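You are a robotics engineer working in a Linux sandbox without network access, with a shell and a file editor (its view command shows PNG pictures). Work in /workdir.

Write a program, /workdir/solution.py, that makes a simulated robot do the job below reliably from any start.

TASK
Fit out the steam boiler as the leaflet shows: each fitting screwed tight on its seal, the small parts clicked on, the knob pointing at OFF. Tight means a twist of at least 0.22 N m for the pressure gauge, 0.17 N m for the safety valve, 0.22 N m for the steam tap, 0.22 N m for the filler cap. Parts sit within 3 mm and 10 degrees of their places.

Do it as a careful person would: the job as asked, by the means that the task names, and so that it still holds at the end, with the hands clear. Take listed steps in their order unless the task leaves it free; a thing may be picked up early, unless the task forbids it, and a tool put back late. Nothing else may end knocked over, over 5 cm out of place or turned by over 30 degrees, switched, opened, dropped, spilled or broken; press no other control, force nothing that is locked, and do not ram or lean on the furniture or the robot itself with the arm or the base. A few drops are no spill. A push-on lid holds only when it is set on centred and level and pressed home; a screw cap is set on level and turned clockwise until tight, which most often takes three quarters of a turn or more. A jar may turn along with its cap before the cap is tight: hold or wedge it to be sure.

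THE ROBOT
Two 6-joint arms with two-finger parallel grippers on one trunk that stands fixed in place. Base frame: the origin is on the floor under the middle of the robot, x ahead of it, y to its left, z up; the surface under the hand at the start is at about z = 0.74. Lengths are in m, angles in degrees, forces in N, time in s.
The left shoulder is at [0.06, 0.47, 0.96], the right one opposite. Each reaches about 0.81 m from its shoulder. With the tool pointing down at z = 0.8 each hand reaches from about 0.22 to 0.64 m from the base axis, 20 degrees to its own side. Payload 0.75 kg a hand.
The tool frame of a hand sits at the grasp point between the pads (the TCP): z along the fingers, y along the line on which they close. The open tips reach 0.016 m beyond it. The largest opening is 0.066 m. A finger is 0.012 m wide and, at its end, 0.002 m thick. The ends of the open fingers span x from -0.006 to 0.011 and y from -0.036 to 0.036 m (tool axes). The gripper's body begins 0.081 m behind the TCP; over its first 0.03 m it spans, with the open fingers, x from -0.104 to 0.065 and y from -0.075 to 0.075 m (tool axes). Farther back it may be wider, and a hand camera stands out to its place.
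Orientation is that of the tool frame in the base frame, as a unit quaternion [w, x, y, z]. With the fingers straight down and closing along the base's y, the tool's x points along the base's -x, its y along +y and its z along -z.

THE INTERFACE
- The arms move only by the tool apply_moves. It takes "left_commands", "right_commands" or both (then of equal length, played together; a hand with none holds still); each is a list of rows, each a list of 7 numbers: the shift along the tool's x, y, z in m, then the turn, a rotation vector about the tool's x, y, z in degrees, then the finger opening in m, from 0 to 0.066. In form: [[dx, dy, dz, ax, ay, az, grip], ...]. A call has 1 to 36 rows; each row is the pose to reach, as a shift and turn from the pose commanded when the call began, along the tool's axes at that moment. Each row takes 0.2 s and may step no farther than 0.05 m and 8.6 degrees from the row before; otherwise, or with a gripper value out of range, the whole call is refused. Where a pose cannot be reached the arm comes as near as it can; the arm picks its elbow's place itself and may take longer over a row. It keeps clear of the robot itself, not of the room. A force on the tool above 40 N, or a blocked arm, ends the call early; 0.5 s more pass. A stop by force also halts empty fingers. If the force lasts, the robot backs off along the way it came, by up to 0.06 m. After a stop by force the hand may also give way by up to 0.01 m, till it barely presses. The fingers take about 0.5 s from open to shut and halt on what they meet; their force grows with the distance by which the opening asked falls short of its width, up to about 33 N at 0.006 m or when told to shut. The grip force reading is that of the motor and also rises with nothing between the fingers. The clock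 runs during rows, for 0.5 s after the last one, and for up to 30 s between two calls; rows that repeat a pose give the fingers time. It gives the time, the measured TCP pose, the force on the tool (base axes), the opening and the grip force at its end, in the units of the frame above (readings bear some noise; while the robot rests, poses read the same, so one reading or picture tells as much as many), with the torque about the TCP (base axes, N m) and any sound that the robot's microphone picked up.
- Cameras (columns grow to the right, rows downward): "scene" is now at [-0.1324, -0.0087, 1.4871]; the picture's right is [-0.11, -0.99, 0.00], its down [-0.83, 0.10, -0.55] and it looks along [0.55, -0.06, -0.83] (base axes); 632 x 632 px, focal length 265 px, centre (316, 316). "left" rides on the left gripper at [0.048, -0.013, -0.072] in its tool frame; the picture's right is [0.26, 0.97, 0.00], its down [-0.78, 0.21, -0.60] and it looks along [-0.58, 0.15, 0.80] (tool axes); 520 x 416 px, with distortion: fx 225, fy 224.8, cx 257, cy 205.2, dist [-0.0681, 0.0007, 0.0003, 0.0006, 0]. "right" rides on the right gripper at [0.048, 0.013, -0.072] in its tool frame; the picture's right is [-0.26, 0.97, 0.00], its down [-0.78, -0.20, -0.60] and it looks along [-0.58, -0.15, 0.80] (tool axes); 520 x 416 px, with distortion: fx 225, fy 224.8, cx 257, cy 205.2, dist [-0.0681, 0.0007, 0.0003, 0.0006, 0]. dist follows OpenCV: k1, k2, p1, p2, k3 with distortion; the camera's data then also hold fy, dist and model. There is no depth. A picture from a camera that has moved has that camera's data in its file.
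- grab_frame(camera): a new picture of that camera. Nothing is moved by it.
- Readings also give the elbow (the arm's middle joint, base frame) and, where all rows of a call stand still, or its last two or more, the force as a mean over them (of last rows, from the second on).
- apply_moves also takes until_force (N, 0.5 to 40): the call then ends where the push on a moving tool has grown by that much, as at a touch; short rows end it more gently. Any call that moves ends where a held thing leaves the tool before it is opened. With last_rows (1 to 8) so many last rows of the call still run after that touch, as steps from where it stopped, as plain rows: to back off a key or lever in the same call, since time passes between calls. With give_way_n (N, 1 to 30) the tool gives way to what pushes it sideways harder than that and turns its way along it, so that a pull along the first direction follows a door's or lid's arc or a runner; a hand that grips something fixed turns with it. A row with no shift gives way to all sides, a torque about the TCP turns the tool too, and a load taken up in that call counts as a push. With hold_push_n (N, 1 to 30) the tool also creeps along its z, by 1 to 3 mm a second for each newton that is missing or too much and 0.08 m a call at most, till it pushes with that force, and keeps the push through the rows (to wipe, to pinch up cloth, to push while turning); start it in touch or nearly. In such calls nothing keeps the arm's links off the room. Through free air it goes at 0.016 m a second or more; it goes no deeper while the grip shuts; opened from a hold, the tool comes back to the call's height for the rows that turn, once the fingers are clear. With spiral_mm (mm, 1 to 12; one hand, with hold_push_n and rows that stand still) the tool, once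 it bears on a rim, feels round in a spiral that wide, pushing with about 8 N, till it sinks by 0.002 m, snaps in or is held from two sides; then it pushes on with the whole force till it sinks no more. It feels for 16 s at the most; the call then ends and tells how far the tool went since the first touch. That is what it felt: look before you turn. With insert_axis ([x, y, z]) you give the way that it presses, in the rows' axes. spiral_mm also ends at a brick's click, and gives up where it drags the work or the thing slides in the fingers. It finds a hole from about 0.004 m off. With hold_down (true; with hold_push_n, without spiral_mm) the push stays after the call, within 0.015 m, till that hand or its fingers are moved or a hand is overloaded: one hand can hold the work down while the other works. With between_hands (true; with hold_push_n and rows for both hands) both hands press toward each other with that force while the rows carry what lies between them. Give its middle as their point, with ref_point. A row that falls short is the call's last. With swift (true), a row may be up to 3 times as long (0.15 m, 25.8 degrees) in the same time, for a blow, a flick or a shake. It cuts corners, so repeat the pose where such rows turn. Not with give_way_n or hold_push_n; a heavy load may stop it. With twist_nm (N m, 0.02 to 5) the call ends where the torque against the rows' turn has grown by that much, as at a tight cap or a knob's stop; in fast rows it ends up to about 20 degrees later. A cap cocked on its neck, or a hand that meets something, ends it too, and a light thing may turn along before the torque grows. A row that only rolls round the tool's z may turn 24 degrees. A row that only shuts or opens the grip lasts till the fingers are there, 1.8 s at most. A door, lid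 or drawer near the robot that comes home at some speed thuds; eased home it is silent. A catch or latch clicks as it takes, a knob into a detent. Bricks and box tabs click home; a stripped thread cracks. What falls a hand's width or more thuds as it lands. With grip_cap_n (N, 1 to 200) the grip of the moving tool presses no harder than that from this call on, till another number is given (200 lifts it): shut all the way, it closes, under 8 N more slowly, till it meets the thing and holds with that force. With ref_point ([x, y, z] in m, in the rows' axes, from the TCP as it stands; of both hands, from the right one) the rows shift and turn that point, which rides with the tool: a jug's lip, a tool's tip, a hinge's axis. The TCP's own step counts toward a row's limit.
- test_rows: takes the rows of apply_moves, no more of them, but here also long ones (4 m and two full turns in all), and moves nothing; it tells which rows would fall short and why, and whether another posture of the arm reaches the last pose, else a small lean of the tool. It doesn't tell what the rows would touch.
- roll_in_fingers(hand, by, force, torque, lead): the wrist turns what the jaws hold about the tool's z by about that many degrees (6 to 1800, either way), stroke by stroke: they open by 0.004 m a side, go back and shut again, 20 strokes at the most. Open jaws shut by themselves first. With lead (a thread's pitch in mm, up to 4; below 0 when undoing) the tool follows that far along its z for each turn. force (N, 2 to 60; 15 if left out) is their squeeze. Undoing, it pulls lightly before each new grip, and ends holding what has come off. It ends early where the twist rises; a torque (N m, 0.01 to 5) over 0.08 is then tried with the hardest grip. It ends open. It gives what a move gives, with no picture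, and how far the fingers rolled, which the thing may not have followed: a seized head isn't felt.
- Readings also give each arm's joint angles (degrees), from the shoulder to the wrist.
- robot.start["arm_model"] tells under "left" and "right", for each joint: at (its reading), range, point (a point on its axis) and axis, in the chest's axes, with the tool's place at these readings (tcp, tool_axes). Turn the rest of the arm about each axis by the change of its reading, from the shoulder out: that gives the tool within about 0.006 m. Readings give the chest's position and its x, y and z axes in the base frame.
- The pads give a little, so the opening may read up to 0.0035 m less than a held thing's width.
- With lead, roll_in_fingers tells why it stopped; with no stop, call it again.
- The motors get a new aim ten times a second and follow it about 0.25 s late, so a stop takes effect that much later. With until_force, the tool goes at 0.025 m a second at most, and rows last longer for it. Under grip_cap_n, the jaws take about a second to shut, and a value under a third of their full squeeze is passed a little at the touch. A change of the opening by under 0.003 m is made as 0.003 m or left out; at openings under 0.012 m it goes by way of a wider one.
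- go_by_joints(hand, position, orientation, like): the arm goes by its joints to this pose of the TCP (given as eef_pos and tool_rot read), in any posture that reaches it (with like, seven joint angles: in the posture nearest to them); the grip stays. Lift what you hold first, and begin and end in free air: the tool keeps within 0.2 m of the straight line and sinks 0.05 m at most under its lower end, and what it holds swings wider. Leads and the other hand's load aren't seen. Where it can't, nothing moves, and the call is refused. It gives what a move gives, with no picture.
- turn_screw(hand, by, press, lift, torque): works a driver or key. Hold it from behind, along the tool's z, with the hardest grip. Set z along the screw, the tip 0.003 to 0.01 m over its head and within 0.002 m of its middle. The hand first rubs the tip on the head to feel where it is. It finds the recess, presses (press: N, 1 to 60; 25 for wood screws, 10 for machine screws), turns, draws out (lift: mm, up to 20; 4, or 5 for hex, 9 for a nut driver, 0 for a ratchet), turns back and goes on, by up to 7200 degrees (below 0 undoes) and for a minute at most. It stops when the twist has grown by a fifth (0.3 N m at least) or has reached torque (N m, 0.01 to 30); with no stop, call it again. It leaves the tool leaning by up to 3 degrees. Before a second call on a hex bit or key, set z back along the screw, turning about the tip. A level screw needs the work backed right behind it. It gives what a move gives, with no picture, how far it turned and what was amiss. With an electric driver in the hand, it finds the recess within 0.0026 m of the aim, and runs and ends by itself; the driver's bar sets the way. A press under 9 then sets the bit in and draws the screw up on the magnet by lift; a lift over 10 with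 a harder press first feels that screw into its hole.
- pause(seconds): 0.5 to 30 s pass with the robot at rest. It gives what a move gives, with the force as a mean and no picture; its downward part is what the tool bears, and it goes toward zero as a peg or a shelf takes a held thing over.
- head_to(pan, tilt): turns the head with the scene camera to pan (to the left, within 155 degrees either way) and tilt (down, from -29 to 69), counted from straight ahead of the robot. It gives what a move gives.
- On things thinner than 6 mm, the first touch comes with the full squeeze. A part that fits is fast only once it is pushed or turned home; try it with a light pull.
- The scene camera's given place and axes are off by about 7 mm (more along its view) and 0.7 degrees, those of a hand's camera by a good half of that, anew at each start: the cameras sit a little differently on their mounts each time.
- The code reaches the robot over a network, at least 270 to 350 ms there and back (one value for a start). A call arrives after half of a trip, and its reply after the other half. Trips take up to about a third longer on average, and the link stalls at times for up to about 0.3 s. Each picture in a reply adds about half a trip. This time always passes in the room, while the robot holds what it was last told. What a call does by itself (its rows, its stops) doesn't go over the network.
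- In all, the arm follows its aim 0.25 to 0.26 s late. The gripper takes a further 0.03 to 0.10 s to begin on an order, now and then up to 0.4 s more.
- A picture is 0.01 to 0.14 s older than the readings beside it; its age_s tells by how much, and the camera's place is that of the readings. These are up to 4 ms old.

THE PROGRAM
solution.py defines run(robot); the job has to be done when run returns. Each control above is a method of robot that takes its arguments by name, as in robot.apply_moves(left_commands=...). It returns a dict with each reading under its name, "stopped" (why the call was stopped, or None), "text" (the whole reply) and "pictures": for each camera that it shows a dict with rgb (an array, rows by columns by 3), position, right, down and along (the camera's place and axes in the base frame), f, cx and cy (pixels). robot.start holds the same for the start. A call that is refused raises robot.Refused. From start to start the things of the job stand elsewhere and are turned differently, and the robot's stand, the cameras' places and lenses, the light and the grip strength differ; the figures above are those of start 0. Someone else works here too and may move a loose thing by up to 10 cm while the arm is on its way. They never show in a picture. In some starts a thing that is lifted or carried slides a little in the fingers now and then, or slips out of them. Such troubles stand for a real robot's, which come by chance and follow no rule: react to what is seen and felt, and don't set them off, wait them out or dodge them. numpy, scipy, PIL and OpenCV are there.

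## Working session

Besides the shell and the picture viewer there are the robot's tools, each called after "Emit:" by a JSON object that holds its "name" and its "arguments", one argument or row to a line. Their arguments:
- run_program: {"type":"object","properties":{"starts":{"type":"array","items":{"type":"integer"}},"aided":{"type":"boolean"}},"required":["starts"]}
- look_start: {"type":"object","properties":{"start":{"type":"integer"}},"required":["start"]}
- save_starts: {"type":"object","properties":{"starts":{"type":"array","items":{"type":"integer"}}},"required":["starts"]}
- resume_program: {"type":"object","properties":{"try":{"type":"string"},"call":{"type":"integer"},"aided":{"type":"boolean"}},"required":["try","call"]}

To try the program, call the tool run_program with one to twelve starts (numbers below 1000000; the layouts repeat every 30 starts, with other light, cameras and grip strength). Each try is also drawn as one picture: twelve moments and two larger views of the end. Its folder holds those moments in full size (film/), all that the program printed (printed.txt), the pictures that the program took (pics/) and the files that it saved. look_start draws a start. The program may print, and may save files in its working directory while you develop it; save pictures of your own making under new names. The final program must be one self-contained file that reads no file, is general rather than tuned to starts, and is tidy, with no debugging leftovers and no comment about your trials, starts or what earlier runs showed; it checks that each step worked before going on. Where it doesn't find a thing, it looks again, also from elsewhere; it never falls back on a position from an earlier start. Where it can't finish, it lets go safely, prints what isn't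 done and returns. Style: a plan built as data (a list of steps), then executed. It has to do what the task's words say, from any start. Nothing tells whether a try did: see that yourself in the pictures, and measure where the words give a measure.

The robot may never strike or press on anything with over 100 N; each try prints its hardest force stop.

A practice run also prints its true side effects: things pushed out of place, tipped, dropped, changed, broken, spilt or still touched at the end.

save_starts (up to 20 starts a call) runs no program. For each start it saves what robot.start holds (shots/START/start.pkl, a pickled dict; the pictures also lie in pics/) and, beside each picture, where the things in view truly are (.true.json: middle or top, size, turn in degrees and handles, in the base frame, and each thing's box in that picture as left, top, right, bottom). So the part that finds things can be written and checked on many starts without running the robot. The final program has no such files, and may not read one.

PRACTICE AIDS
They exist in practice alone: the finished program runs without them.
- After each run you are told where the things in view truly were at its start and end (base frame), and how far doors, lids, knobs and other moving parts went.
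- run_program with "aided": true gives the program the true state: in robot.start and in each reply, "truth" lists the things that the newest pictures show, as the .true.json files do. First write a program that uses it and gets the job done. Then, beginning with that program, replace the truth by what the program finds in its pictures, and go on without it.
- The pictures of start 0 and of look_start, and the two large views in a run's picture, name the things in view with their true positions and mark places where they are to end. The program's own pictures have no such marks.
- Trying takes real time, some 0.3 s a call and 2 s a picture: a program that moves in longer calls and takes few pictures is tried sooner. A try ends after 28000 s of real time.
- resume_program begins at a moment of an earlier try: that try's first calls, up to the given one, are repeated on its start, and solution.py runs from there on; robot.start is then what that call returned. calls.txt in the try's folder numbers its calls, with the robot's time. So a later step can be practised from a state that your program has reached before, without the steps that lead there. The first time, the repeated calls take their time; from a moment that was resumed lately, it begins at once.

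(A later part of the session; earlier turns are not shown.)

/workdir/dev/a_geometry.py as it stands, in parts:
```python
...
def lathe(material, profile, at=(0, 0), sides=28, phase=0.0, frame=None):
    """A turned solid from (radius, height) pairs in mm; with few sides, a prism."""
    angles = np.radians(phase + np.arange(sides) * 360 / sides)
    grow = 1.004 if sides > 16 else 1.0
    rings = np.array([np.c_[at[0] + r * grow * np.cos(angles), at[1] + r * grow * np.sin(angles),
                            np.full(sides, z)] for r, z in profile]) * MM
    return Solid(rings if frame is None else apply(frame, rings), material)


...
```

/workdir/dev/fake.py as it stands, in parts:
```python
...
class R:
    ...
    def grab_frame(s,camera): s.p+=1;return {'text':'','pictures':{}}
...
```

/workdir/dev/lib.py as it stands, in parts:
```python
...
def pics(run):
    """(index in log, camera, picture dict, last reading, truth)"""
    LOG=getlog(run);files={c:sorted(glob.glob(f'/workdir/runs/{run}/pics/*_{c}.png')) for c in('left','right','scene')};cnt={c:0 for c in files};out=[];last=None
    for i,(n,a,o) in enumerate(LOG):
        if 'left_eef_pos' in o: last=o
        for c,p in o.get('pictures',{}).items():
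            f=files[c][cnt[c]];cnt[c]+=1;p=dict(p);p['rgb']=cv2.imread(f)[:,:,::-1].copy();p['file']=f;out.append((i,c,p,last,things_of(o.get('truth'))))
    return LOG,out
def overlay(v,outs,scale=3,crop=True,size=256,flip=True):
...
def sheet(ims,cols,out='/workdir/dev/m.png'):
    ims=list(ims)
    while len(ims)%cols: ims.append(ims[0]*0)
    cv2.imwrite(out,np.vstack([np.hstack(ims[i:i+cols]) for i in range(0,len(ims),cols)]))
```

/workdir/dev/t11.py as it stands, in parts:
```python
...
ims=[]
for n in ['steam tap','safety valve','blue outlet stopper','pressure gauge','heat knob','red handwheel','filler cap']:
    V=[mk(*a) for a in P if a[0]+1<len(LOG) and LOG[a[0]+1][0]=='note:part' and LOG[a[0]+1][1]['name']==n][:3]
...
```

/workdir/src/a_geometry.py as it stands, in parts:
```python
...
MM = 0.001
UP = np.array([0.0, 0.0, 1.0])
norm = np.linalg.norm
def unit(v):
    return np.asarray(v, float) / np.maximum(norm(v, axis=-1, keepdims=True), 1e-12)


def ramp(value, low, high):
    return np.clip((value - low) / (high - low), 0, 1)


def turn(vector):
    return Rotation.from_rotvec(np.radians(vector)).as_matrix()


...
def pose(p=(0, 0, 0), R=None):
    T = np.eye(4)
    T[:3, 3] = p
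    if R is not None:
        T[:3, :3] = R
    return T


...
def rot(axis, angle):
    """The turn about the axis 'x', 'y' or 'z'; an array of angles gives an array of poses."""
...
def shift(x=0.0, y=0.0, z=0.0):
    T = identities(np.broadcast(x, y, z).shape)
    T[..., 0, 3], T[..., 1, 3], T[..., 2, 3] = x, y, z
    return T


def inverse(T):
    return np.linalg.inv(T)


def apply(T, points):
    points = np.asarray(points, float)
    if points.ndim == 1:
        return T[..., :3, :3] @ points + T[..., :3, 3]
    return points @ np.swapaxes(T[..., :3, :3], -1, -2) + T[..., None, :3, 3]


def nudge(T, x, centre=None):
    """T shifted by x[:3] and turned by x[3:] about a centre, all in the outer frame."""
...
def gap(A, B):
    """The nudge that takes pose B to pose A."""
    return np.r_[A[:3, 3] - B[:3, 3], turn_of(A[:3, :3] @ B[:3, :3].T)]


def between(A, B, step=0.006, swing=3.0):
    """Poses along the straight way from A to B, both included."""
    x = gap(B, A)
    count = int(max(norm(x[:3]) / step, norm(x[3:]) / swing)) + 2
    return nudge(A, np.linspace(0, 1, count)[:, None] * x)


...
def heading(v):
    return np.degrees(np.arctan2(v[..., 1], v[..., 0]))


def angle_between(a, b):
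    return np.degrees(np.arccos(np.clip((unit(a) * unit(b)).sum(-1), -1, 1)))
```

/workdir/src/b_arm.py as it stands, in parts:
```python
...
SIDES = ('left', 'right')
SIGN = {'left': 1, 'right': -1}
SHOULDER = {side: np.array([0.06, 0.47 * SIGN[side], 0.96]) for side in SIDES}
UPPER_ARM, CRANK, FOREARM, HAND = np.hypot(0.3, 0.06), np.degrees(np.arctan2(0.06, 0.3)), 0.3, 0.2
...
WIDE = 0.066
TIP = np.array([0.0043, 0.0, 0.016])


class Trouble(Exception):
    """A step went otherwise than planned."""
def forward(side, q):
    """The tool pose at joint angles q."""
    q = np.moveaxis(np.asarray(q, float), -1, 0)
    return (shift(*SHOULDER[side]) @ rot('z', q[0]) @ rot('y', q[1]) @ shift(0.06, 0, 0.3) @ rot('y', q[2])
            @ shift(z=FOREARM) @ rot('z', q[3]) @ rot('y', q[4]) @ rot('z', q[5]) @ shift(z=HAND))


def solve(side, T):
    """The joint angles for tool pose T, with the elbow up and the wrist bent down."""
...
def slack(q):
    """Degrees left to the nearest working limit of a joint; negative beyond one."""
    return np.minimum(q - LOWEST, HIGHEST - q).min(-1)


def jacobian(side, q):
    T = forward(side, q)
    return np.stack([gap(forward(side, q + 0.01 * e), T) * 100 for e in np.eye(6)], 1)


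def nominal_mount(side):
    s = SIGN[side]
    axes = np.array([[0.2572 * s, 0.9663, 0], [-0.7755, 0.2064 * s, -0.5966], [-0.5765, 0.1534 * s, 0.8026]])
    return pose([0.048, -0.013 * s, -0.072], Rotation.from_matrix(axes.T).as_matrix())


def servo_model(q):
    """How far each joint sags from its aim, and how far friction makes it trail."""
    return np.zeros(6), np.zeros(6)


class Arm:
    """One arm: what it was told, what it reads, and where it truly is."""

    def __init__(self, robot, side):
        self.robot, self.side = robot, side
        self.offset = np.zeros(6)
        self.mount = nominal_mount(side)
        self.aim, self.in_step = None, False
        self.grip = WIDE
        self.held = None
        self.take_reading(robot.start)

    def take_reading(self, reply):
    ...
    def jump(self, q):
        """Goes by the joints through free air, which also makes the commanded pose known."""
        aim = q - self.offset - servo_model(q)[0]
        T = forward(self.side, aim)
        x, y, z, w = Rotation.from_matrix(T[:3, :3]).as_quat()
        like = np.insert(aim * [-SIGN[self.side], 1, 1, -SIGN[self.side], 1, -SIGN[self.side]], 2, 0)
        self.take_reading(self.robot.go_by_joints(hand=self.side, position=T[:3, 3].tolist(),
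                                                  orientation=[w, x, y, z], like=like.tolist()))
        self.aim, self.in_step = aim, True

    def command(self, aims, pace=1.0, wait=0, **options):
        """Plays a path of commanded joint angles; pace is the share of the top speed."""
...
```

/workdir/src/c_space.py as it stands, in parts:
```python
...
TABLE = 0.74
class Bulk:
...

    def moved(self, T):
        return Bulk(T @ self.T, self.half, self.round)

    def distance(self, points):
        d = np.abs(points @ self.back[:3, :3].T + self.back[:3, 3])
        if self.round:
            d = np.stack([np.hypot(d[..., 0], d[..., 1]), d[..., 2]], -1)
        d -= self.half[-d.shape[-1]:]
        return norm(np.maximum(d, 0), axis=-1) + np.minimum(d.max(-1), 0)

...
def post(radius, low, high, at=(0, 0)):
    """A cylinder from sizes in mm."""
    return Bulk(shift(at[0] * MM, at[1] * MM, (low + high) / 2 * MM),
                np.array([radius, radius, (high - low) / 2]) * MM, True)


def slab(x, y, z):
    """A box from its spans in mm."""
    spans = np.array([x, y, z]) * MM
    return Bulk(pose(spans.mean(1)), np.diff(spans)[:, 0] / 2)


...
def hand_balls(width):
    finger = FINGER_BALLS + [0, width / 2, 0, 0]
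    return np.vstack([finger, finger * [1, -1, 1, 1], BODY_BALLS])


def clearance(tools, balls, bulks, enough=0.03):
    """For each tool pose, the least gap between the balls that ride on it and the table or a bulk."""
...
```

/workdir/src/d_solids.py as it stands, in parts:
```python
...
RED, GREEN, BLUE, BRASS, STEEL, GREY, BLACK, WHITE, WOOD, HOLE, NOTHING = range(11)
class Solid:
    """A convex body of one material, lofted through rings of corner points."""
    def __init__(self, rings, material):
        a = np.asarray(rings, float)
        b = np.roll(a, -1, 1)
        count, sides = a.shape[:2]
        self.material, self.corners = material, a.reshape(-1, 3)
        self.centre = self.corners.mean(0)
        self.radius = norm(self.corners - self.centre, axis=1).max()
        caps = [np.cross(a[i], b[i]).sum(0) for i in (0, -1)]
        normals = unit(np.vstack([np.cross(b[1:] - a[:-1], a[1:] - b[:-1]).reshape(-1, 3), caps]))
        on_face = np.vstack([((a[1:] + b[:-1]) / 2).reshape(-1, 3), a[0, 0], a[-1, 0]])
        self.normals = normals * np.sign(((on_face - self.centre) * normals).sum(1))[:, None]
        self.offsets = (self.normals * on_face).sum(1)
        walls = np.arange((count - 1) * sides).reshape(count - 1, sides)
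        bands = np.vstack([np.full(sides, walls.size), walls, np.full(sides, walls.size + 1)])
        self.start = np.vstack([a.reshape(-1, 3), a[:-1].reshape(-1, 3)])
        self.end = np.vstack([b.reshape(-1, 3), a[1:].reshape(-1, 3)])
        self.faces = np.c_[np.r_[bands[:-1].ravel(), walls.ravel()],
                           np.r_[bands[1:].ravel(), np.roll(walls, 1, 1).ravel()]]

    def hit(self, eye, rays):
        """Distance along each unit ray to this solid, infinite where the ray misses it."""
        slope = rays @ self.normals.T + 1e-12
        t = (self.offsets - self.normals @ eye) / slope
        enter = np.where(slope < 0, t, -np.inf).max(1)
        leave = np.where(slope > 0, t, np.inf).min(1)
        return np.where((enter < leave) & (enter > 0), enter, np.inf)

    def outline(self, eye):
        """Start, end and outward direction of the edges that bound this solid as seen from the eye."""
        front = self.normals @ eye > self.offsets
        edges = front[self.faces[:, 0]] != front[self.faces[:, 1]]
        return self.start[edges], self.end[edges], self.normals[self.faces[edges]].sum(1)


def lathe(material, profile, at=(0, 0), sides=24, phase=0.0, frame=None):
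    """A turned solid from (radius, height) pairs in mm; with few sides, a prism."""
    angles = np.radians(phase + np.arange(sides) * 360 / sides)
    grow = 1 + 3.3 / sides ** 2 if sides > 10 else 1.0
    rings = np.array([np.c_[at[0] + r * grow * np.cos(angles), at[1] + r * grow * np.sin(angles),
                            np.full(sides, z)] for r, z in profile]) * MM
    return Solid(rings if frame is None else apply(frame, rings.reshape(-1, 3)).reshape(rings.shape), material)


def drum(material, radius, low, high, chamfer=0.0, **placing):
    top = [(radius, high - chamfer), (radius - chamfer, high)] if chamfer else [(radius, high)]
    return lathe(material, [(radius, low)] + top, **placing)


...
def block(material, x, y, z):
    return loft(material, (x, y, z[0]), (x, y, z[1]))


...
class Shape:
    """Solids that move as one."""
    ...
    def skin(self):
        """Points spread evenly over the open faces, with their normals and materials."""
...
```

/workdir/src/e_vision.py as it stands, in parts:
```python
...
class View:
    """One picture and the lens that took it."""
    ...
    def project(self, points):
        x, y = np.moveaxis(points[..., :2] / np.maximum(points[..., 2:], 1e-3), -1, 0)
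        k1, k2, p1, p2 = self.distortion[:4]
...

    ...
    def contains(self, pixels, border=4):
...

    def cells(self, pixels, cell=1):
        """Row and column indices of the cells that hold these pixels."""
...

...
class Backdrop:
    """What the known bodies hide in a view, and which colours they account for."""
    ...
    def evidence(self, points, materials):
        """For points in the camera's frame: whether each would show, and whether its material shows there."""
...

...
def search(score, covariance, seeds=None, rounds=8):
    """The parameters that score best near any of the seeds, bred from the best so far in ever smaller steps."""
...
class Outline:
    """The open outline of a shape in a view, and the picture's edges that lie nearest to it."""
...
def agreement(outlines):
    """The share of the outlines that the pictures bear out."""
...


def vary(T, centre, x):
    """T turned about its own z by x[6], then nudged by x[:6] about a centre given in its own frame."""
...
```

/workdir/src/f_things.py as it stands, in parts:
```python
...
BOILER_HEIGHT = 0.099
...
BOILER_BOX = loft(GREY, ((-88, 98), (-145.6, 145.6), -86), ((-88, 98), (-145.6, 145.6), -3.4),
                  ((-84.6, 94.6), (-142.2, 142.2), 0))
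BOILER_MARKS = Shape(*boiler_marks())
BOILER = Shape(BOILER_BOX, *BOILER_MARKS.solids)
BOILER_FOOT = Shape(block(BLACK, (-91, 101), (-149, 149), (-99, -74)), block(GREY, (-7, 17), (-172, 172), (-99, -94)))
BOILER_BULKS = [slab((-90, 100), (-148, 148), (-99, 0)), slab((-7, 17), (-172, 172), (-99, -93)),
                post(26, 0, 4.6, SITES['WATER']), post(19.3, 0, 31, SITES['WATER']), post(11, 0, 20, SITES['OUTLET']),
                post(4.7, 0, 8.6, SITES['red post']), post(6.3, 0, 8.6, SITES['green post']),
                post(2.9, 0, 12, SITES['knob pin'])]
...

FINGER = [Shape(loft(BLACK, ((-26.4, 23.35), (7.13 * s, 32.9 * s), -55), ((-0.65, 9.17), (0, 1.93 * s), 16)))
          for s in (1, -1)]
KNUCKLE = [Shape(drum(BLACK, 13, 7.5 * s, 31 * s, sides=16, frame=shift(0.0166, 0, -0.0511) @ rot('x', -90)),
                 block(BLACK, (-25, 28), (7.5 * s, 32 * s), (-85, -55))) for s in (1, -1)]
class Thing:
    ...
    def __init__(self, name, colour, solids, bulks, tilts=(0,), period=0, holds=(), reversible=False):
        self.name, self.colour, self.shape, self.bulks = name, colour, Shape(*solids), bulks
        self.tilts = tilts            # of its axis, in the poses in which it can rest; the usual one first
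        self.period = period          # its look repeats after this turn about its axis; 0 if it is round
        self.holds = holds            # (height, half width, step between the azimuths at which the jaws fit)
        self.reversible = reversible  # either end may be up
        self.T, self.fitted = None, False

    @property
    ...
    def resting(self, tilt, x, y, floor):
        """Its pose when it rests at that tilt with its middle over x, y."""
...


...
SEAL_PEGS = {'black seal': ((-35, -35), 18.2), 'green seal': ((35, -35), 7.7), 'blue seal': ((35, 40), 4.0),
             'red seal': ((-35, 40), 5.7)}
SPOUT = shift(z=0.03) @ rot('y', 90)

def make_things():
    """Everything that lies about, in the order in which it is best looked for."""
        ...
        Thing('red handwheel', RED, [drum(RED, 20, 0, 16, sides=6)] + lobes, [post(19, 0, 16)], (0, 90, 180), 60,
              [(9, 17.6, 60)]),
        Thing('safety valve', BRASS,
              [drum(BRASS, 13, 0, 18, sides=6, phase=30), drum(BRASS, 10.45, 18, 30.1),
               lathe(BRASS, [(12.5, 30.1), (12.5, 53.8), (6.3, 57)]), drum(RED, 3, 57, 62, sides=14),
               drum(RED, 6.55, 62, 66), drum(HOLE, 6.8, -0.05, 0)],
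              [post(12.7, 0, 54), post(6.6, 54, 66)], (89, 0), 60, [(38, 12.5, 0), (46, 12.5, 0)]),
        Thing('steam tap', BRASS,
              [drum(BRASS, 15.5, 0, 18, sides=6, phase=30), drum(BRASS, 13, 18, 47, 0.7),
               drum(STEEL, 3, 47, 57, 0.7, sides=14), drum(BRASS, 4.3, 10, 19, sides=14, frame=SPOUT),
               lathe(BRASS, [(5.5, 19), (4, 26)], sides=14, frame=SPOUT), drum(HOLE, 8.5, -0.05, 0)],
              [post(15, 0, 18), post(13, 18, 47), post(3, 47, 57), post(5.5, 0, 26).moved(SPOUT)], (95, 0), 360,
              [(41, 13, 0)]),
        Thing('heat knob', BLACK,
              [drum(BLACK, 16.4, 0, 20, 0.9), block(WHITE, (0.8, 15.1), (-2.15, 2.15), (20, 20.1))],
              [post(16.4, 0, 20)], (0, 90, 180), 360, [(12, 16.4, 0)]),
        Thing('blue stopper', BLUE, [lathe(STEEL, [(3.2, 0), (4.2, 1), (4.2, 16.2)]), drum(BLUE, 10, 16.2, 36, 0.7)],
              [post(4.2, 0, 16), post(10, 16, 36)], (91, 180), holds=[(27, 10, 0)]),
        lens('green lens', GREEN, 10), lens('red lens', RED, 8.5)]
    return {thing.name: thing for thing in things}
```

View /workdir/dev/m.png

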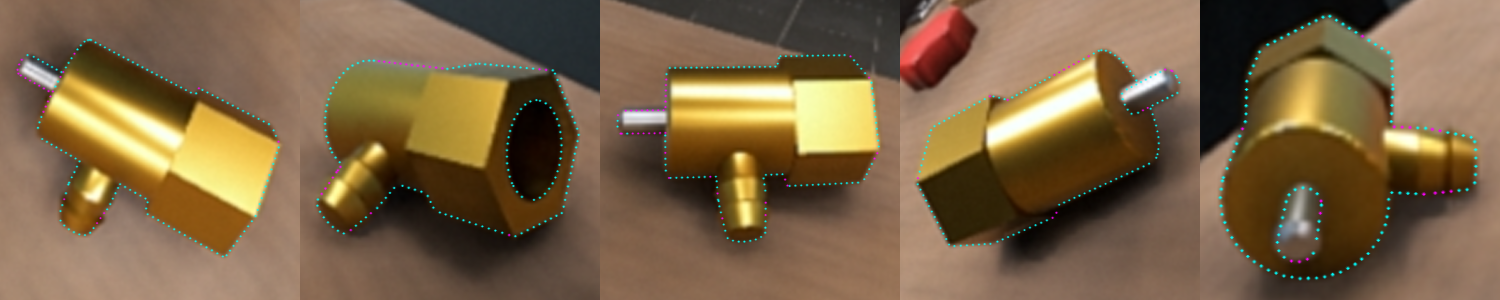

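```bash
cd /workdir; python3 - <<'E'
s=open('src/f_things.py').read()
s=s.replace('''[drum(BRASS, 15.5, 0, 18, sides=6, phase=30), drum(BRASS, 13, 18, 47, 0.7),
               drum(STEEL, 3, 47, 57, 0.7, sides=14), drum(BRASS, 4.3, 10, 19, sides=14, frame=SPOUT),
               lathe(BRASS, [(5.5, 19), (4, 26)], sides=14, frame=SPOUT), drum(HOLE, 8.5, -0.05, 0)],
              [post(15, 0, 18), post(13, 18, 47), post(3, 47, 57), post(5.5, 0, 26).moved(SPOUT)], (95, 0), 360,
              [(41, 13, 0)]),''','''[drum(BRASS, 14.75, 0, 18, sides=6, phase=30), drum(BRASS, 12.15, 18, 45.9, 0.65),
               drum(STEEL, 2.8, 45.9, 57.5, 0.7, sides=14), drum(HOLE, 8.4, -0.05, 0),
               lathe(BRASS, [(5.1, 10), (5.2, 20), (4, 25.8)], sides=14, frame=SPOUT)],
              [post(14.5, 0, 18), post(12.2, 18, 46), post(3, 46, 58), post(5.5, 0, 26).moved(SPOUT)], (95, 0), 360,
              [(41, 12.15, 0)]),''')
s=s.replace('''        self.T, self.fitted = None, False
''','''        self.whole = self.shape       # what it looks like with all that it carries at the start
        self.T, self.fitted = None, False
''')
s=s.replace('''    return {thing.name: thing for thing in things}
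''','''    things = {thing.name: thing for thing in things}
    things['seal board'].whole = Shape(board, *pegs, *(solid.moved(seat) for name, seat in PEG_SEATS.items()
                                                       for solid in things[name].shape.solids))
    return things
''')
s=s.replace("SPOUT = shift","PEG_SEATS = {name: shift(x * MM, y * MM, 0.022) for name, ((x, y), _) in SEAL_PEGS.items()}\nSPOUT = shift")
s=s.replace('''FINGER = [''','''LEAFLET = Shape(block(WHITE, (0, 3), (-210, 210), (0, 306)).moved(rot('y', 30)))
LEAFLET_BULK = slab((-4, 40), (-220, 220), (0, 315)).moved(rot('y', 30))
TABLE_FRONT = 0.22
ROOM_BULKS = [slab((-300, 190), (-900, 900), (700, 850))] + [post(100, 740, 1020, (60, y)) for y in (-470, 470)]

FINGER = [''')
open('src/f_things.py','w').write(s)
s=open('src/d_solids.py').read()
s=s.replace("self.material, self.corners = material, a.reshape(-1, 3)","self.material, self.rings, self.corners = material, a, a.reshape(-1, 3)")
s=s.replace('''    def hit(self''','''    def moved(self, T):
        return Solid(apply(T, self.rings), self.material)

    def hit(self''')
s=s.replace("Solid(rings if frame is None else apply(frame, rings.reshape(-1, 3)).reshape(rings.shape), material)","Solid(rings if frame is None else apply(frame, rings), material)")
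open('src/d_solids.py','w').write(s)
s=open('src/b_arm.py').read()
a=s.index('def servo_model');b=s.index('class Arm:')
s=s[:a]+'''def servo_model(q):
    """How far each joint sags from its aim, and how far friction makes it trail."""
    shoulder, elbow = np.radians(q[..., 1]), np.radians(q[..., 2])
    upper, fore = 0.06 * np.cos(shoulder) + 0.3 * np.sin(shoulder), 0.3 * np.sin(shoulder + elbow)
    hand = HAND * (rot('z', -q[..., 0]) @ forward('left', q))[..., 0, 2]
    levers = np.stack([np.ones(upper.shape), upper, fore, hand], -1)
    return levers @ SAG.T, levers @ FRICTION.T


'''+s[b:]
s=s.replace("TIP = np.array([0.0043, 0.0, 0.016])\n","""TIP = np.array([0.0043, 0.0, 0.016])
SAG = np.array([[0, 0, 0, 0], [0.03, 3.83, 2.31, 1.71], [-0.35, 0, 2.43, 0.19], [0, 0, 0, 0], [0, 0, 0, 0], [0, 0, 0, 0]])
FRICTION = np.array([[0.1, 0, 0, 0], [0.5, 1.46, 1.36, 0.51], [0.05, 0, 1.68, -1.92]] + [[0.2, 0, 0, 0]] * 3)
""")
s=s.replace("self.aim, self.in_step = None, False\n","self.aim, self.in_step = None, False\n        self.lean = np.zeros(6)\n")
s=s.replace("        self.aim, self.in_step = aim, True\n","        self.aim, self.in_step, self.lean = aim, True, np.zeros(6)\n")
s=s.rstrip()+'''

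    def follow(self, path, **options):
        """Leads the joints along a path of true angles, allowing for their sag and friction."""
        path = np.vstack([self.q, path])
        leans = [self.lean]
        for step in np.diff(path, axis=0):
            leans.append(np.clip(leans[-1] + step / 0.2, -1, 1))
        sag, friction = servo_model(path)
        aims = path - self.offset - sag + 0.85 * friction * leans
        aims += (self.aim - aims[0]) * np.exp(-norm(path - path[0], axis=1, keepdims=True) / 40)
        self.lean = leans[-1]
        return self.command(aims[1:], **options)

    def slide(self, T, **options):
        """Moves the tool along a straight line."""
        path = solve(self.side, between(self.tool, T)[1:])
        if slack(path).min() < -5:
            raise Trouble('the arm cannot reach that far')
        return self.follow(path, **options)

    def home_in(self, T, point=TIP, across=0.4 * MM, height=1.0 * MM, tries=6):
        """Corrects the pose till a point that rides on the tool is where it would be with the tool at T.
        The shoulder and the elbow stick, so the other joints take up what is left sideways."""
        tolerance = np.array([across, across, height, 0.7, 0.7, 0.7])
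        for _ in range(tries):
            error = gap(T @ pose(point), self.tool @ pose(point)) / tolerance
            if max(norm(error[:2]), abs(error[2]), norm(error[3:]) / 1.5) < 1:
                return True
            J = jacobian(self.side, self.q, point) / tolerance[:, None]
            step = np.linalg.solve(J, error)
            reversing = (step * self.lean < 0.5 * np.abs(step)) & (np.abs(step) < 0.35)
            cost = np.where(reversing, [0.1, 400, 100, 1, 1, 1], 0.1)
            if not self.follow([self.q + np.linalg.solve(J.T @ J + np.diag(cost), J.T @ error)], pace=0.5):
                raise Trouble('the arm was stopped')
        return False
'''
s=s.replace('''def jacobian(side, q):
    T = forward(side, q)
    return np.stack([gap(forward(side, q + 0.01 * e), T) * 100 for e in np.eye(6)], 1)
''','''def jacobian(side, q, point):
    """How a point on the tool shifts, and the tool turns, for a degree of each joint."""
    T = forward(side, np.vstack([q, q + 0.01 * np.eye(6)])) @ pose(point)
    return np.stack([gap(moved, T[0]) * 100 for moved in T[1:]], 1)
''')
open('src/b_arm.py','w').write(s)
E
cat > src/g_world.py <<'E'


# ---------------------------------------------------------------------------- what is known of the scene

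ARM_DOUBT = [1.2, 0.8, 0.8, 2.5, 2.0, 3.5] + [3 * MM] * 3 + [0.35] * 3
ERRORS = {'left': slice(0, 12), 'right': slice(12, 24)}
CELL = 0.004
GRID = np.stack(np.meshgrid(np.arange(0.235, 0.83, CELL), np.arange(-0.66, 0.66, CELL), indexing='ij'), -1)


def from_above(side, point, tilt=0.0, azimuth=0.0, roll=0.0):
    """A tool pose pointing down at a point, leaning outward from the shoulder or by an azimuth from that."""
    outward = heading(np.asarray(point) - SHOULDER[side])
    return shift(*np.moveaxis(point, -1, 0)) @ rot('z', outward + azimuth) @ rot('y', 180 - tilt) @ rot('z', roll)


class World:
    """The arms' true joint angles, the boiler's place and the things' places, all worked out from pictures."""

    def __init__(self, robot):
        self.robot = robot
        self.arms = {side: Arm(robot, side) for side in SIDES}
        self.things = make_things()
        self.views, self.rng = [], np.random.default_rng(0)
        self.errors = np.zeros(28)
        self.doubt = np.diag(ARM_DOUBT * 2 + [0.015, 0.015, 0.4 * MM, 0.15]) ** 2
        self.boiler_guess = self.leaflet = None

    # The calibration: each arm's joint offsets and camera mount, then the boiler's shift and turn.

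    def mount(self, side, errors):
        return nudge(nominal_mount(side), errors[..., ERRORS[side]][..., 6:])

    def camera(self, view, errors=None):
        errors = self.errors if errors is None else errors
        return forward(view.side, view.read + errors[..., ERRORS[view.side]][..., :6]) @ self.mount(view.side, errors)

    def boiler_at(self, errors):
        return shift(*np.moveaxis(errors[..., 24:27], -1, 0)) @ self.boiler_guess @ rot('z', errors[..., 27])

    @property
    def boiler(self):
        return self.boiler_at(self.errors)

    def adopt(self, errors, doubt):
        self.errors, self.doubt = errors, doubt
        for side, arm in self.arms.items():
            arm.offset, arm.mount = errors[ERRORS[side]][:6], self.mount(side, errors)

    def calibrate(self, targets, search_with=(), least=0.25):
        """Updates the calibration from (view, shape, place, others), if the pictures bear the fit out."""
        targets = [(view, shape, lambda x, place=place: place(self.errors + x), others)
                   for view, shape, place, others in targets]
        start, reaches = None, (3, 2, 2)
        if search_with:
            backdrops = [Backdrop(view, others) for view, _, _, others in targets]
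            seeds = self.rng.multivariate_normal(0 * self.errors, 0.6 * self.doubt, 500)
            start, _ = search(lambda x: np.mean([backdrop.overlap(shape, target[2](x)) for backdrop, target, shapes
                                                 in zip(backdrops, targets, search_with) for shape in shapes], 0),
                              0.3 * self.doubt, seeds, rounds=10)
            reaches = (9, 7, 5, 4, 3, 2, 2)
        x, doubt, outlines = fit(targets, self.doubt, start, reaches)
        trusted = agreement(outlines) > least and sum(outline.support for outline in outlines) > 40
        if trusted:
            self.adopt(self.errors + x, doubt)
        return trusted

    def finger_targets(self, view):
        return [(view, finger, lambda errors, s=s: inverse(self.mount(view.side, errors)) @ shift(y=s * view.width / 2),
                 self.hand_bodies(view)[2:]) for finger, s in zip(FINGER, (1, -1))]

    def boiler_target(self, view):
        others = [body for body in self.bodies(view) if body[0] is not BOILER]
        return view, BOILER, lambda errors: inverse(self.camera(view, errors)) @ self.boiler_at(errors), others

    def find_fixtures(self, picture):
        """A first place for the boiler, and the leaflet's, from a picture of the head camera."""
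        view = View(picture)
        back = inverse(pose(picture['position'], np.array([picture['right'], picture['down'], picture['along']]).T))
        backdrop = Backdrop(view, [])

        def place(x, height):
            return shift(x[..., 0], x[..., 1], height + x[..., 2]) @ rot('z', x[..., 3])

        def locate(shapes, xs, ys, height, turn_doubt):
            seeds = np.array([(x, y, 0, 0) for x in xs for y in ys])
            doubt = np.diag([0.008, 0.008, 0.005, turn_doubt]) ** 2
            x, score = search(lambda x: np.mean([backdrop.overlap(shape, back @ place(x, height))
                                                 for shape in shapes], 0), doubt, seeds)
            x += fit([(view, shapes[0], lambda dx: back @ place(x + dx, height), [])], doubt)[0]
            return place(x * [1, 1, 0, 1], height), score

        across = np.arange(-0.2, 0.21, 0.012)
        boiler, score = locate([BOILER, BOILER_MARKS], np.arange(0.36, 0.61, 0.012), across, TABLE + BOILER_HEIGHT, 0.3)
        self.boiler_guess = pose(boiler[:3, 3])
        self.leaflet = locate([LEAFLET], np.arange(0.64, 0.79, 0.02), across[::2], TABLE, 4)[0]
        return score > 0.25

    # What stands where

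    def placed(self, without=()):
        held = [arm.held for arm in self.arms.values()]
        return [thing for thing in self.things.values()
                if thing.T is not None and thing not in without and thing not in held]

    def bulks(self, without=()):
        bulks = ROOM_BULKS + [LEAFLET_BULK.moved(self.leaflet)] + [bulk.moved(self.boiler) for bulk in BOILER_BULKS]
        return bulks + [bulk.moved(thing.T) for thing in self.placed(without) for bulk in thing.bulks]

    def hand_bodies(self, view):
        back = inverse(self.arms[view.side].mount)
        return [(shape, back @ shift(y=s * view.width / 2)) for pair in (FINGER, KNUCKLE)
                for shape, s in zip(pair, (1, -1))]

    def bodies(self, view, without=()):
        """All known bodies in the frame of a view's camera."""
        back = inverse(self.camera(view))
        bodies = self.hand_bodies(view) + [(BOILER, back @ self.boiler), (BOILER_FOOT, back @ self.boiler),
                                           (LEAFLET, back @ self.leaflet), (OFF_TABLE, back)]
        if view.held is not None and view.held not in without:
            bodies.append((view.held.shape, inverse(self.arms[view.side].mount) @ view.in_hand))
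        return bodies + [(thing.shape, back @ thing.T) for thing in self.placed(without)]

    def floor(self, xy):
        """The height of what a thing would rest on at these places."""
        supports = [BOILER_BULKS[0].moved(self.boiler)]
        supports += [bulk.moved(thing.T) for thing in self.placed() if thing.colour == WOOD for bulk in thing.bulks]
        height = np.full(xy.shape[:-1], TABLE)
        for bulk in supports:
            inside = bulk.distance(np.concatenate([xy, np.full(height.shape + (1,), bulk.T[2, 3])], -1)) < 0
            height = np.maximum(height, inside * (bulk.T[2, 3] + bulk.half[2]))
        return height

    # Looking

    def view_of(self, arm, picture):
        view = View(picture)
        view.side, view.read, view.width = arm.side, arm.read, arm.width
        view.held, view.in_hand = arm.held, arm.in_hand
        self.views = self.views[-23:] + [view]
        return view

    def look(self, arm):
        return self.view_of(arm, self.robot.grab_frame(camera=arm.side)['pictures'][arm.side])

    def sharpness(self, view, camera, points, distance):
        """From 0 to 1, how well a camera like that of the view would show each point from there."""
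        local = apply(inverse(camera), points)
        pixels, far = view.project(local), norm(local, axis=1)
        shows = view.contains(pixels, 20) & (local[:, 2] > 0.6 * far) & view.past_fingers[view.cells(pixels, 4)]
        rays = unit(points - camera[:3, 3])
        for solid, T in ((BOILER_BOX, self.boiler), (LEAFLET.solids[0], self.leaflet)):
            shows &= solid.hit(apply(inverse(T), camera[:3, 3]), rays @ T[:3, :3]) > far
        return shows * np.minimum(1, (distance / far) ** 2) * ramp(-rays[:, 2], 0.2, 0.65)

    def coverage(self, view, points, distance):
        if not hasattr(view, 'past_fingers'):
            clear = np.isinf(Backdrop(view, self.hand_bodies(view)).distance)
            view.past_fingers = cv2.erode(clear.astype(np.uint8), np.ones((7, 7))) > 0
        return self.sharpness(view, self.camera(view), points, distance)

    def vantage(self, arm, points, worth, distance, bulks):
        """The joint angles from which an empty hand's camera shows the most of what is worth seeing."""
        view = next(view for view in self.views[::-1] + self.first_views if view.side == arm.side and view.width > 0.06)
        self.coverage(view, points, distance)
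        count, uniform = 1500, self.rng.uniform
        back = uniform(0.7, 1.25, count) * distance - 0.075
        tools = from_above(arm.side, points[self.rng.choice(len(points), count, p=worth / worth.sum())],
                           uniform(0, 55, count), uniform(-130, 130, count), uniform(-180, 180, count)) \
            @ shift(uniform(-0.05, 0.4, count) * back - 0.01, 0, -back)
        q = solve(arm.side, tools)
        usable = np.flatnonzero((slack(q) > 2) & (tools[:, 1, 3] * SIGN[arm.side] > -0.2))[:260]
        usable = usable[clearance(tools[usable], hand_balls(WIDE), bulks) > 0.022][:120]
        gains = [worth @ self.sharpness(view, tools[i] @ arm.mount, points, distance)
                 / (1 + np.abs(q[i] - arm.q).max() / 700) for i in usable]
        return (max(gains), q[usable[np.argmax(gains)]]) if gains else (0.0, None)

    # Finding things

    def refine(self, thing, T, views, doubt, shape=None, reaches=(6, 5, 4, 3, 2, 2)):
        """The pose near T at which the thing's outline lies on the pictures' edges, and how well it does."""
        shape, centre = shape or thing.shape, thing.shape.centre
        scenes = [(view, inverse(self.camera(view)), self.bodies(view, [thing])) for view in views]
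        x, _, outlines = fit([(view, shape, lambda x, back=back: back @ vary(T, centre, x), others)
                              for view, back, others in scenes], np.diag(doubt) ** 2, reaches=reaches)
        return vary(T, centre, x), outlines

    def best_spin(self, thing, T, views, shape):
        """T turned about its axis to where a spout, a mark or a corner shows."""
        spins = [T @ rot('z', angle) for angle in np.arange(0, thing.period, 90 if thing.colour == WOOD else 15)]
        scenes = [(view, inverse(self.camera(view)), self.bodies(view, [thing])) for view in views]
        return max(spins or [T], key=lambda spin: sum(Outline(view, shape, back @ spin, others, 3).support
                                                      for view, back, others in scenes))

    def sightings(self, thing, backdrops):
        """The places where most views show a patch of the thing's colour."""
        height = thing.resting(thing.tilts[0], 0, 0, 0)
        height = apply(height, thing.shape.skin[0][thing.shape.skin[2] == thing.colour])[:, 2].mean()
        points = np.dstack([GRID, self.floor(GRID) + height])
        seen = weight = 0
        for backdrop in backdrops:
            local = apply(inverse(self.camera(backdrop.view)), points)
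            shows, likeness = backdrop.evidence(local, thing.colour)
            shows = shows / (norm(local, axis=-1) ** 2 + 0.05) * 0.1
            seen, weight = seen + shows * likeness, weight + shows
        size = 0.4 * thing.shape.radius / CELL
        near, wide = (cv2.GaussianBlur(seen / (weight + 0.15), (0, 0), size * k) for k in (1, 2.5))
        response = near - 0.7 * wide
        peaks = (response == cv2.dilate(response, np.ones((2 * int(2 * size) + 3,) * 2))) & (response > 0.06)
        return GRID[peaks][np.argsort(-response[peaks])[:4]]

    def try_at(self, thing, xy, tilt, backdrops):
        """The best pose for the thing resting near xy at that tilt, and its merit."""
        T, shape = thing.resting(tilt, *xy, self.floor(xy)), thing.whole
        centre = apply(T, shape.centre)
        shown = [self.coverage(backdrop.view, np.array([centre]) + 0.6 * shape.radius * np.vstack(
            [np.eye(3), -np.eye(3)[:2]]), 0.1).mean() for backdrop in backdrops]
        backdrops = [backdrops[i] for i in np.argsort(shown)[::-1][:3] if shown[i] > 0.15 * max(shown)]
        if not backdrops:
            return -1.0, T
        views, lying = [backdrop.view for backdrop in backdrops], 20 < tilt < 160
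        backs = [inverse(self.camera(view)) for view in views]
        seeds = np.array([(0, 0, 0, 0, 0, yaw, spin) for yaw in range(0, 360 if lying else 1, 20)
                          for spin in range(0, 90 if thing.colour == WOOD else 1, 15)], float)
        spread, tipping = 0.002 + 0.12 * shape.radius, 0.2 if thing.colour == WOOD else 4
        doubt = np.array([spread, spread, tipping * MM, tipping, tipping, 12 if lying else 0.1, 10])
        x, overlap = search(lambda x: np.mean([backdrop.overlap(shape, back @ vary(T, thing.shape.centre, x))
                                               for backdrop, back in zip(backdrops, backs)], 0),
                            np.diag(doubt) ** 2, seeds)
        if overlap < 0.1:
            return -1.0, T
        T, _ = self.refine(thing, vary(T, thing.shape.centre, x), views, doubt, shape, (6, 4, 3))
        T, outlines = self.refine(thing, self.best_spin(thing, T, views, shape), views, doubt, shape, (4, 3, 2))
        overlap = np.mean([backdrop.overlap(shape, (back @ T)[None])[0] for backdrop, back in zip(backdrops, backs)])
        return agreement(outlines) + 0.3 * overlap, T

    def find(self, thing, views):
        """Looks for the thing in these views and notes its pose, if it shows well enough."""
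        backdrops = [Backdrop(view, self.bodies(view, [thing])) for view in views]
        places = list(self.sightings(thing, backdrops))
        board = self.things['seal board']
        if thing.name in PEG_SEATS and board.T is not None:
            places.insert(0, (board.T @ PEG_SEATS[thing.name])[:2, 3])
        best = (-1.0, None)
        for tilt in thing.tilts:
            for xy in places:
                merit, T = self.try_at(thing, xy, tilt, backdrops)
                best = max(best, (merit - 0.04 * (tilt != thing.tilts[0]), T), key=lambda found: found[0])
        thing.merit = best[0]
        thing.T = best[1] if best[0] > 0.4 else None
        return thing.T is not None
E
python3 - <<'E'
s=open('/workdir/src/f_things.py').read()
s=s.replace("TABLE_FRONT = 0.22\n","""OFF_TABLE = Shape(block(GREY, (-3000, 228), (-3000, 3000), (730, 740)),
                  *(block(GREY, (228, 3000), (680 * s, 3000 * s), (730, 740)) for s in (1, -1)))
""")
open('/workdir/src/f_things.py','w').write(s)
s=open('/workdir/src/b_arm.py').read()
s=s.replace("        self.held = None\n","        self.held, self.in_hand = None, None\n")
open('/workdir/src/b_arm.py','w').write(s)
E
cd dev; cat > t13.py <<'E'
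from lib import *
class R: pass
def setread(a,o): a.take_reading(o)
for run in sys.argv[1:]:
    LOG,P=pics(run);r=R();r.start=LOG[0][2];W=World(r);t0=time.time();TR={}
    for a in P: TR.update(a[4])
    sc=[a for a in P if a[1]=='scene'];ok=W.find_fixtures(sc[-1][2]);print(run,ok,W.boiler_guess[:3,3]*1e3,W.leaflet[:3,3]*1e3,heading(W.leaflet[:3,0]),TR['leaflet']['centre'],TR['leaflet']['yaw'],'%.1f s'%(time.time()-t0))
    W.first_views=[]
    for i,c,p,o,t in P:
        if c=='scene': continue
        W.arms[c].take_reading(o);v=W.view_of(W.arms[c],p)
        if i==0: W.first_views.append(v);print('fingers',W.calibrate(W.finger_targets(v),[[f] for f in FINGER]),end=' ')
        print(int(W.calibrate([W.boiler_target(v)],[[BOILER,BOILER_MARKS]])),end='')
    print(' %.1f s'%(time.time()-t0));u=np.array(([1]*6+[1e3]*3+[1]*3)*2+[1e3]*3+[1]);print((W.errors*u)[:24].reshape(2,12),W.boiler[:3,3]*1e3,W.errors[27]);print((np.sqrt(np.diag(W.doubt))*u)[12:])
    for n,th in W.things.items():
        t1=time.time();W.find(th,W.views);t=TR.get(n.replace('blue stopper','blue outlet stopper'))
        print('  %-15s %.2f'%(n,th.merit),None if th.T is None or t is None else ((th.centre-t['centre'])*1e3).round(1),'' if th.T is None else '%.0f'%angle_between(th.T[:3,2],UP),t and t['tilt'],'%.1fs'%(time.time()-t1))
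E
python3 t13.py 009_start0 009_start1
```

```text
009_start0 True [436.62  -0.15 839.  ] [691.74  59.93 740.  ] 6.0708234311455485 [0.787, 0.07, 0.873] -85.0 0.6 s
fingers True 1fingers True 1111110011110000001000000000000000 13.0 s
[[-0.96  0.51 -0.49  2.7   1.02  1.48  0.61 -0.47  5.91 -0.23 -0.04  0.01]
 [ 0.37  0.58 -0.74 -0.96  0.84  3.94 -0.5  -0.24 -1.16 -0.13  0.19 -0.07]] [436.36   6.16 838.74] -0.06199577446332953
[0.08 0.17 0.29 0.1  0.19 0.19 0.17 0.27 0.27 0.06 0.06 0.16 0.6  0.66 0.38 0.07]
  seal board      0.49 [  25.8 -631.9   -0.7] 0 0 1.2s
  fitting board   0.14 None  0 0.7s
  stopper stand   0.28 None  0 1.1s
  black seal      0.38 None  0 1.0s
  green seal      0.31 None  0 0.6s
  red seal        0.49 [ -50.3 -582.8  -20.7] 4 0 0.8s
  blue seal       0.65 [ -61.4 -847.3  -12.7] 0 0 0.8s
  filler cap      0.68 [-1.5  2.   0.6] 2 0 1.7s
  pressure gauge  0.73 [-283.3  664.4  -28.8] 178 0 1.3s
  strainer        0.62 [ 280.1 -673.6   13.6] 1 0 1.3s
  red handwheel   0.51 [ 0.  14.7 -6.8] 173 0 1.7s
  safety valve    0.74 [-3.2  1.1 -2.5] 88 89 1.5s
  steam tap       0.39 None  95 1.0s
  heat knob       0.82 [-2.8  0.7 -0.6] 2 0 3.0s
  blue stopper    0.23 None  91 0.9s
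  green lens      0.62 None 10 None 1.0s
  red lens        0.74 None 1 None 1.8s
009_start1 True [487.45  54.54 839.  ] [702.71  78.28 740.  ] 6.836394098272945 [0.8, 0.084, 0.873] -85.0 0.4 s
fingers True 1fingers True 111111011111000 6.3 s
[[-0.9   0.68 -0.97 -0.04 -3.01 -2.73 -5.55  2.45  3.87 -0.03  0.   -0.13]
 [ 0.8   1.16 -1.02 -5.07  1.18 -0.74 -1.42 -1.04  4.27 -0.14 -0.69 -0.03]] [495.94  48.45 838.81] -0.8861895279031479
[0.08 0.19 0.33 0.1  0.23 0.2  0.21 0.28 0.38 0.06 0.06 0.17 0.62 0.79 0.39 0.07]
  seal board      0.88 [12.5 -8.  -0.8] 0 0 1.3s
  fitting board   0.66 [  0.2 -12.1  -5.4] 0 0 0.7s
  stopper stand   0.66 [ 4.2 -2.9 -0.1] 0 0 1.0s
  black seal      0.42 [-122.1 -557.7  -22.7] 4 0 1.3s
  green seal      0.95 [13.8 -8.6  0.3] 9 0 0.9s
  red seal        1.03 [11.7 -7.5 -0.9] 0 0 1.2s
  blue seal       0.86 [13.  -7.6  0. ] 4 0 0.9s
  filler cap      0.64 [ 3.4 -7.2 -3.8] 1 0 2.9s
  pressure gauge  0.69 [-2.  -4.9 -5.2] 16 0 2.4s
  strainer        0.90 [14.1 -6.2  1.1] 1 0 2.4s
  red handwheel   0.93 [ 6.2 -4.7 -0.7] 3 0 1.9s
  safety valve    0.82 [  2.2 -10.2  -3.1] 88 90 1.3s
  steam tap       0.51 [ 2.9 -7.  -0.3] 97 95 1.1s
  heat knob       0.76 [-0.3 -9.6 -4.2] 0 0 4.3s
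  blue stopper    0.89 [ 0.7 -6.8 -5.8] 93 91 0.9s
  green lens      0.78 None 1 None 1.3s
  red lens        0.90 None 3 None 1.7s
```

```bash
cd /workdir/dev; cat > t14.py <<'E'
from lib import *
class R: pass
u=np.array(([1]*6+[1e3]*3+[1]*3)*2+[1e3]*3+[1])
for run in sys.argv[1:]:
    LOG,P=pics(run);r=R();r.start=LOG[0][2];W=World(r);t0=time.time();TR={};W.doubt[27,27]=1;D0=W.doubt.copy()
    for a in P: TR.update(a[4])
    sc=[a for a in P if a[1]=='scene'];ok=W.find_fixtures(sc[-1][2]);W.first_views=[];good=[]
    for i,c,p,o,t in [a for a in P if a[1]!='scene'][:16]:
        W.arms[c].take_reading(o);v=W.view_of(W.arms[c],p)
        if i==0: W.first_views.append(v);W.calibrate(W.finger_targets(v),[[f] for f in FINGER])
        if W.calibrate([W.boiler_target(v)],[[BOILER,BOILER_MARKS]]): good.append(v)
    print(run,(W.errors*u)[:24].reshape(2,12),W.boiler[:3,3]*1e3,W.errors[27])
    x,C,O=fit([W.boiler_target(v) for v in good]+[t for v in W.first_views for t in W.finger_targets(v)],D0,W.errors,(4,3,2,2));W.adopt(x,C)
    print((W.errors*u)[:24].reshape(2,12),W.boiler[:3,3]*1e3,W.errors[27]);print(np.array([agreement([o]) for o in O]));print((np.sqrt(np.diag(W.doubt))*u)[12:])
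    E=[]
    for n in('strainer','red seal','green seal','filler cap','heat knob','red handwheel','stopper stand'):
        th=W.things[n];c=TR[n]['centre'];T=pose(c-th.shape.centre);T,o=W.refine(th,T,W.views,[.006,.006,.006,2,2,1,10],reaches=(9,7,5,4,3,2));print('   ',n,(apply(T,th.shape.centre)-c)*1e3,c,'%.2f'%agreement(o))
    if run==sys.argv[1]: sheet([overlay(v,[o],size=390) for v,o in zip(good,O)][:8],4)
E
python3 t14.py 009_start1 009_start2
```

```text
009_start1 [[-1.16  0.62 -0.79  0.02 -3.21 -2.63 -5.51  2.4   3.83 -0.07 -0.   -0.16]
 [ 0.68  0.93 -0.78 -4.84  1.39 -0.6  -1.39 -1.14  4.28 -0.18 -0.75 -0.07]] [494.41  46.67 838.85] -1.2681051571377322
[[-1.16  0.46 -0.42  0.04 -3.47 -2.54 -5.41  2.31  3.76 -0.09 -0.05 -0.2 ]
 [ 0.74  0.79 -0.47 -4.88  1.11 -0.49 -1.3  -1.19  4.21 -0.2  -0.78 -0.08]] [494.11  47.03 838.92] -1.2667380229753618
[0.5  0.57 0.59 0.59 0.68 0.47 0.55 0.69 0.6  0.6  0.51 0.51 0.64 0.5  0.66 0.56]
[0.09 0.19 0.33 0.11 0.23 0.21 0.21 0.28 0.38 0.06 0.06 0.16 0.64 0.81 0.39 0.08]
    strainer [14.53 -7.13  0.17] [0.413, 0.493, 0.759] 0.58
    red seal [-6.12 -2.02  1.13] [0.509, 0.376, 0.764] 0.15
    green seal [-3.82  3.31  0.32] [0.582, 0.448, 0.764] 0.17
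    filler cap [ 0.38 -7.67 -3.54] [0.459, -0.173, 0.763] 0.59
    heat knob [-3.59 -9.99 -3.7 ] [0.592, -0.402, 0.75] 0.39
    red handwheel [ 4.22 -5.4  -1.8 ] [0.369, 0.024, 0.748] 0.66
    stopper stand [ 0.85 -5.08 -3.24] [0.355, -0.155, 0.75] 0.49
009_start2 [[ 0.29  0.08  0.17  0.49  0.91  1.35  3.37  3.61  3.93 -0.32 -0.15 -0.01]
 [-0.63  0.05 -0.3   3.31 -0.37  5.43 -0.89  3.28  2.64 -0.2  -0.39  0.29]] [488.8  -40.28 838.85] 0.4612395053181472
[[ 0.3   0.07  0.16  0.44  0.92  1.4   3.34  3.6   3.9  -0.32 -0.14 -0.03]
 [-0.65 -0.03 -0.11  3.32 -0.49  5.39 -0.81  3.24  2.66 -0.21 -0.43  0.28]] [488.65 -40.55 838.89] 0.4934186835418274
[0.59 0.61 0.59 0.56 0.45 0.48 0.47 0.56 0.63 0.52 0.54 0.49 0.45 0.69 0.49 0.65 0.56]
[0.07 0.15 0.26 0.07 0.2  0.18 0.18 0.26 0.26 0.05 0.05 0.16 0.6  0.67 0.39 0.08]
    strainer [-3.23  3.98  0.  ] [0.333, 0.272, 0.759] 0.50
    red seal [-3.03  5.38 -1.89] [0.566, 0.25, 0.764] 0.63
    green seal [-3.52  5.6  -0.59] [0.61, 0.343, 0.764] 0.62
    filler cap [ 0.7   5.44 -0.62] [0.606, -0.383, 0.773] 0.48
    heat knob [1.31 3.5  2.17] [0.336, -0.434, 0.75] 0.41
    red handwheel [1.15 3.34 0.95] [0.528, -0.553, 0.748] 0.55
    stopper stand [ 0.26  4.13 -0.33] [0.355, -0.255, 0.75] 0.47
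```

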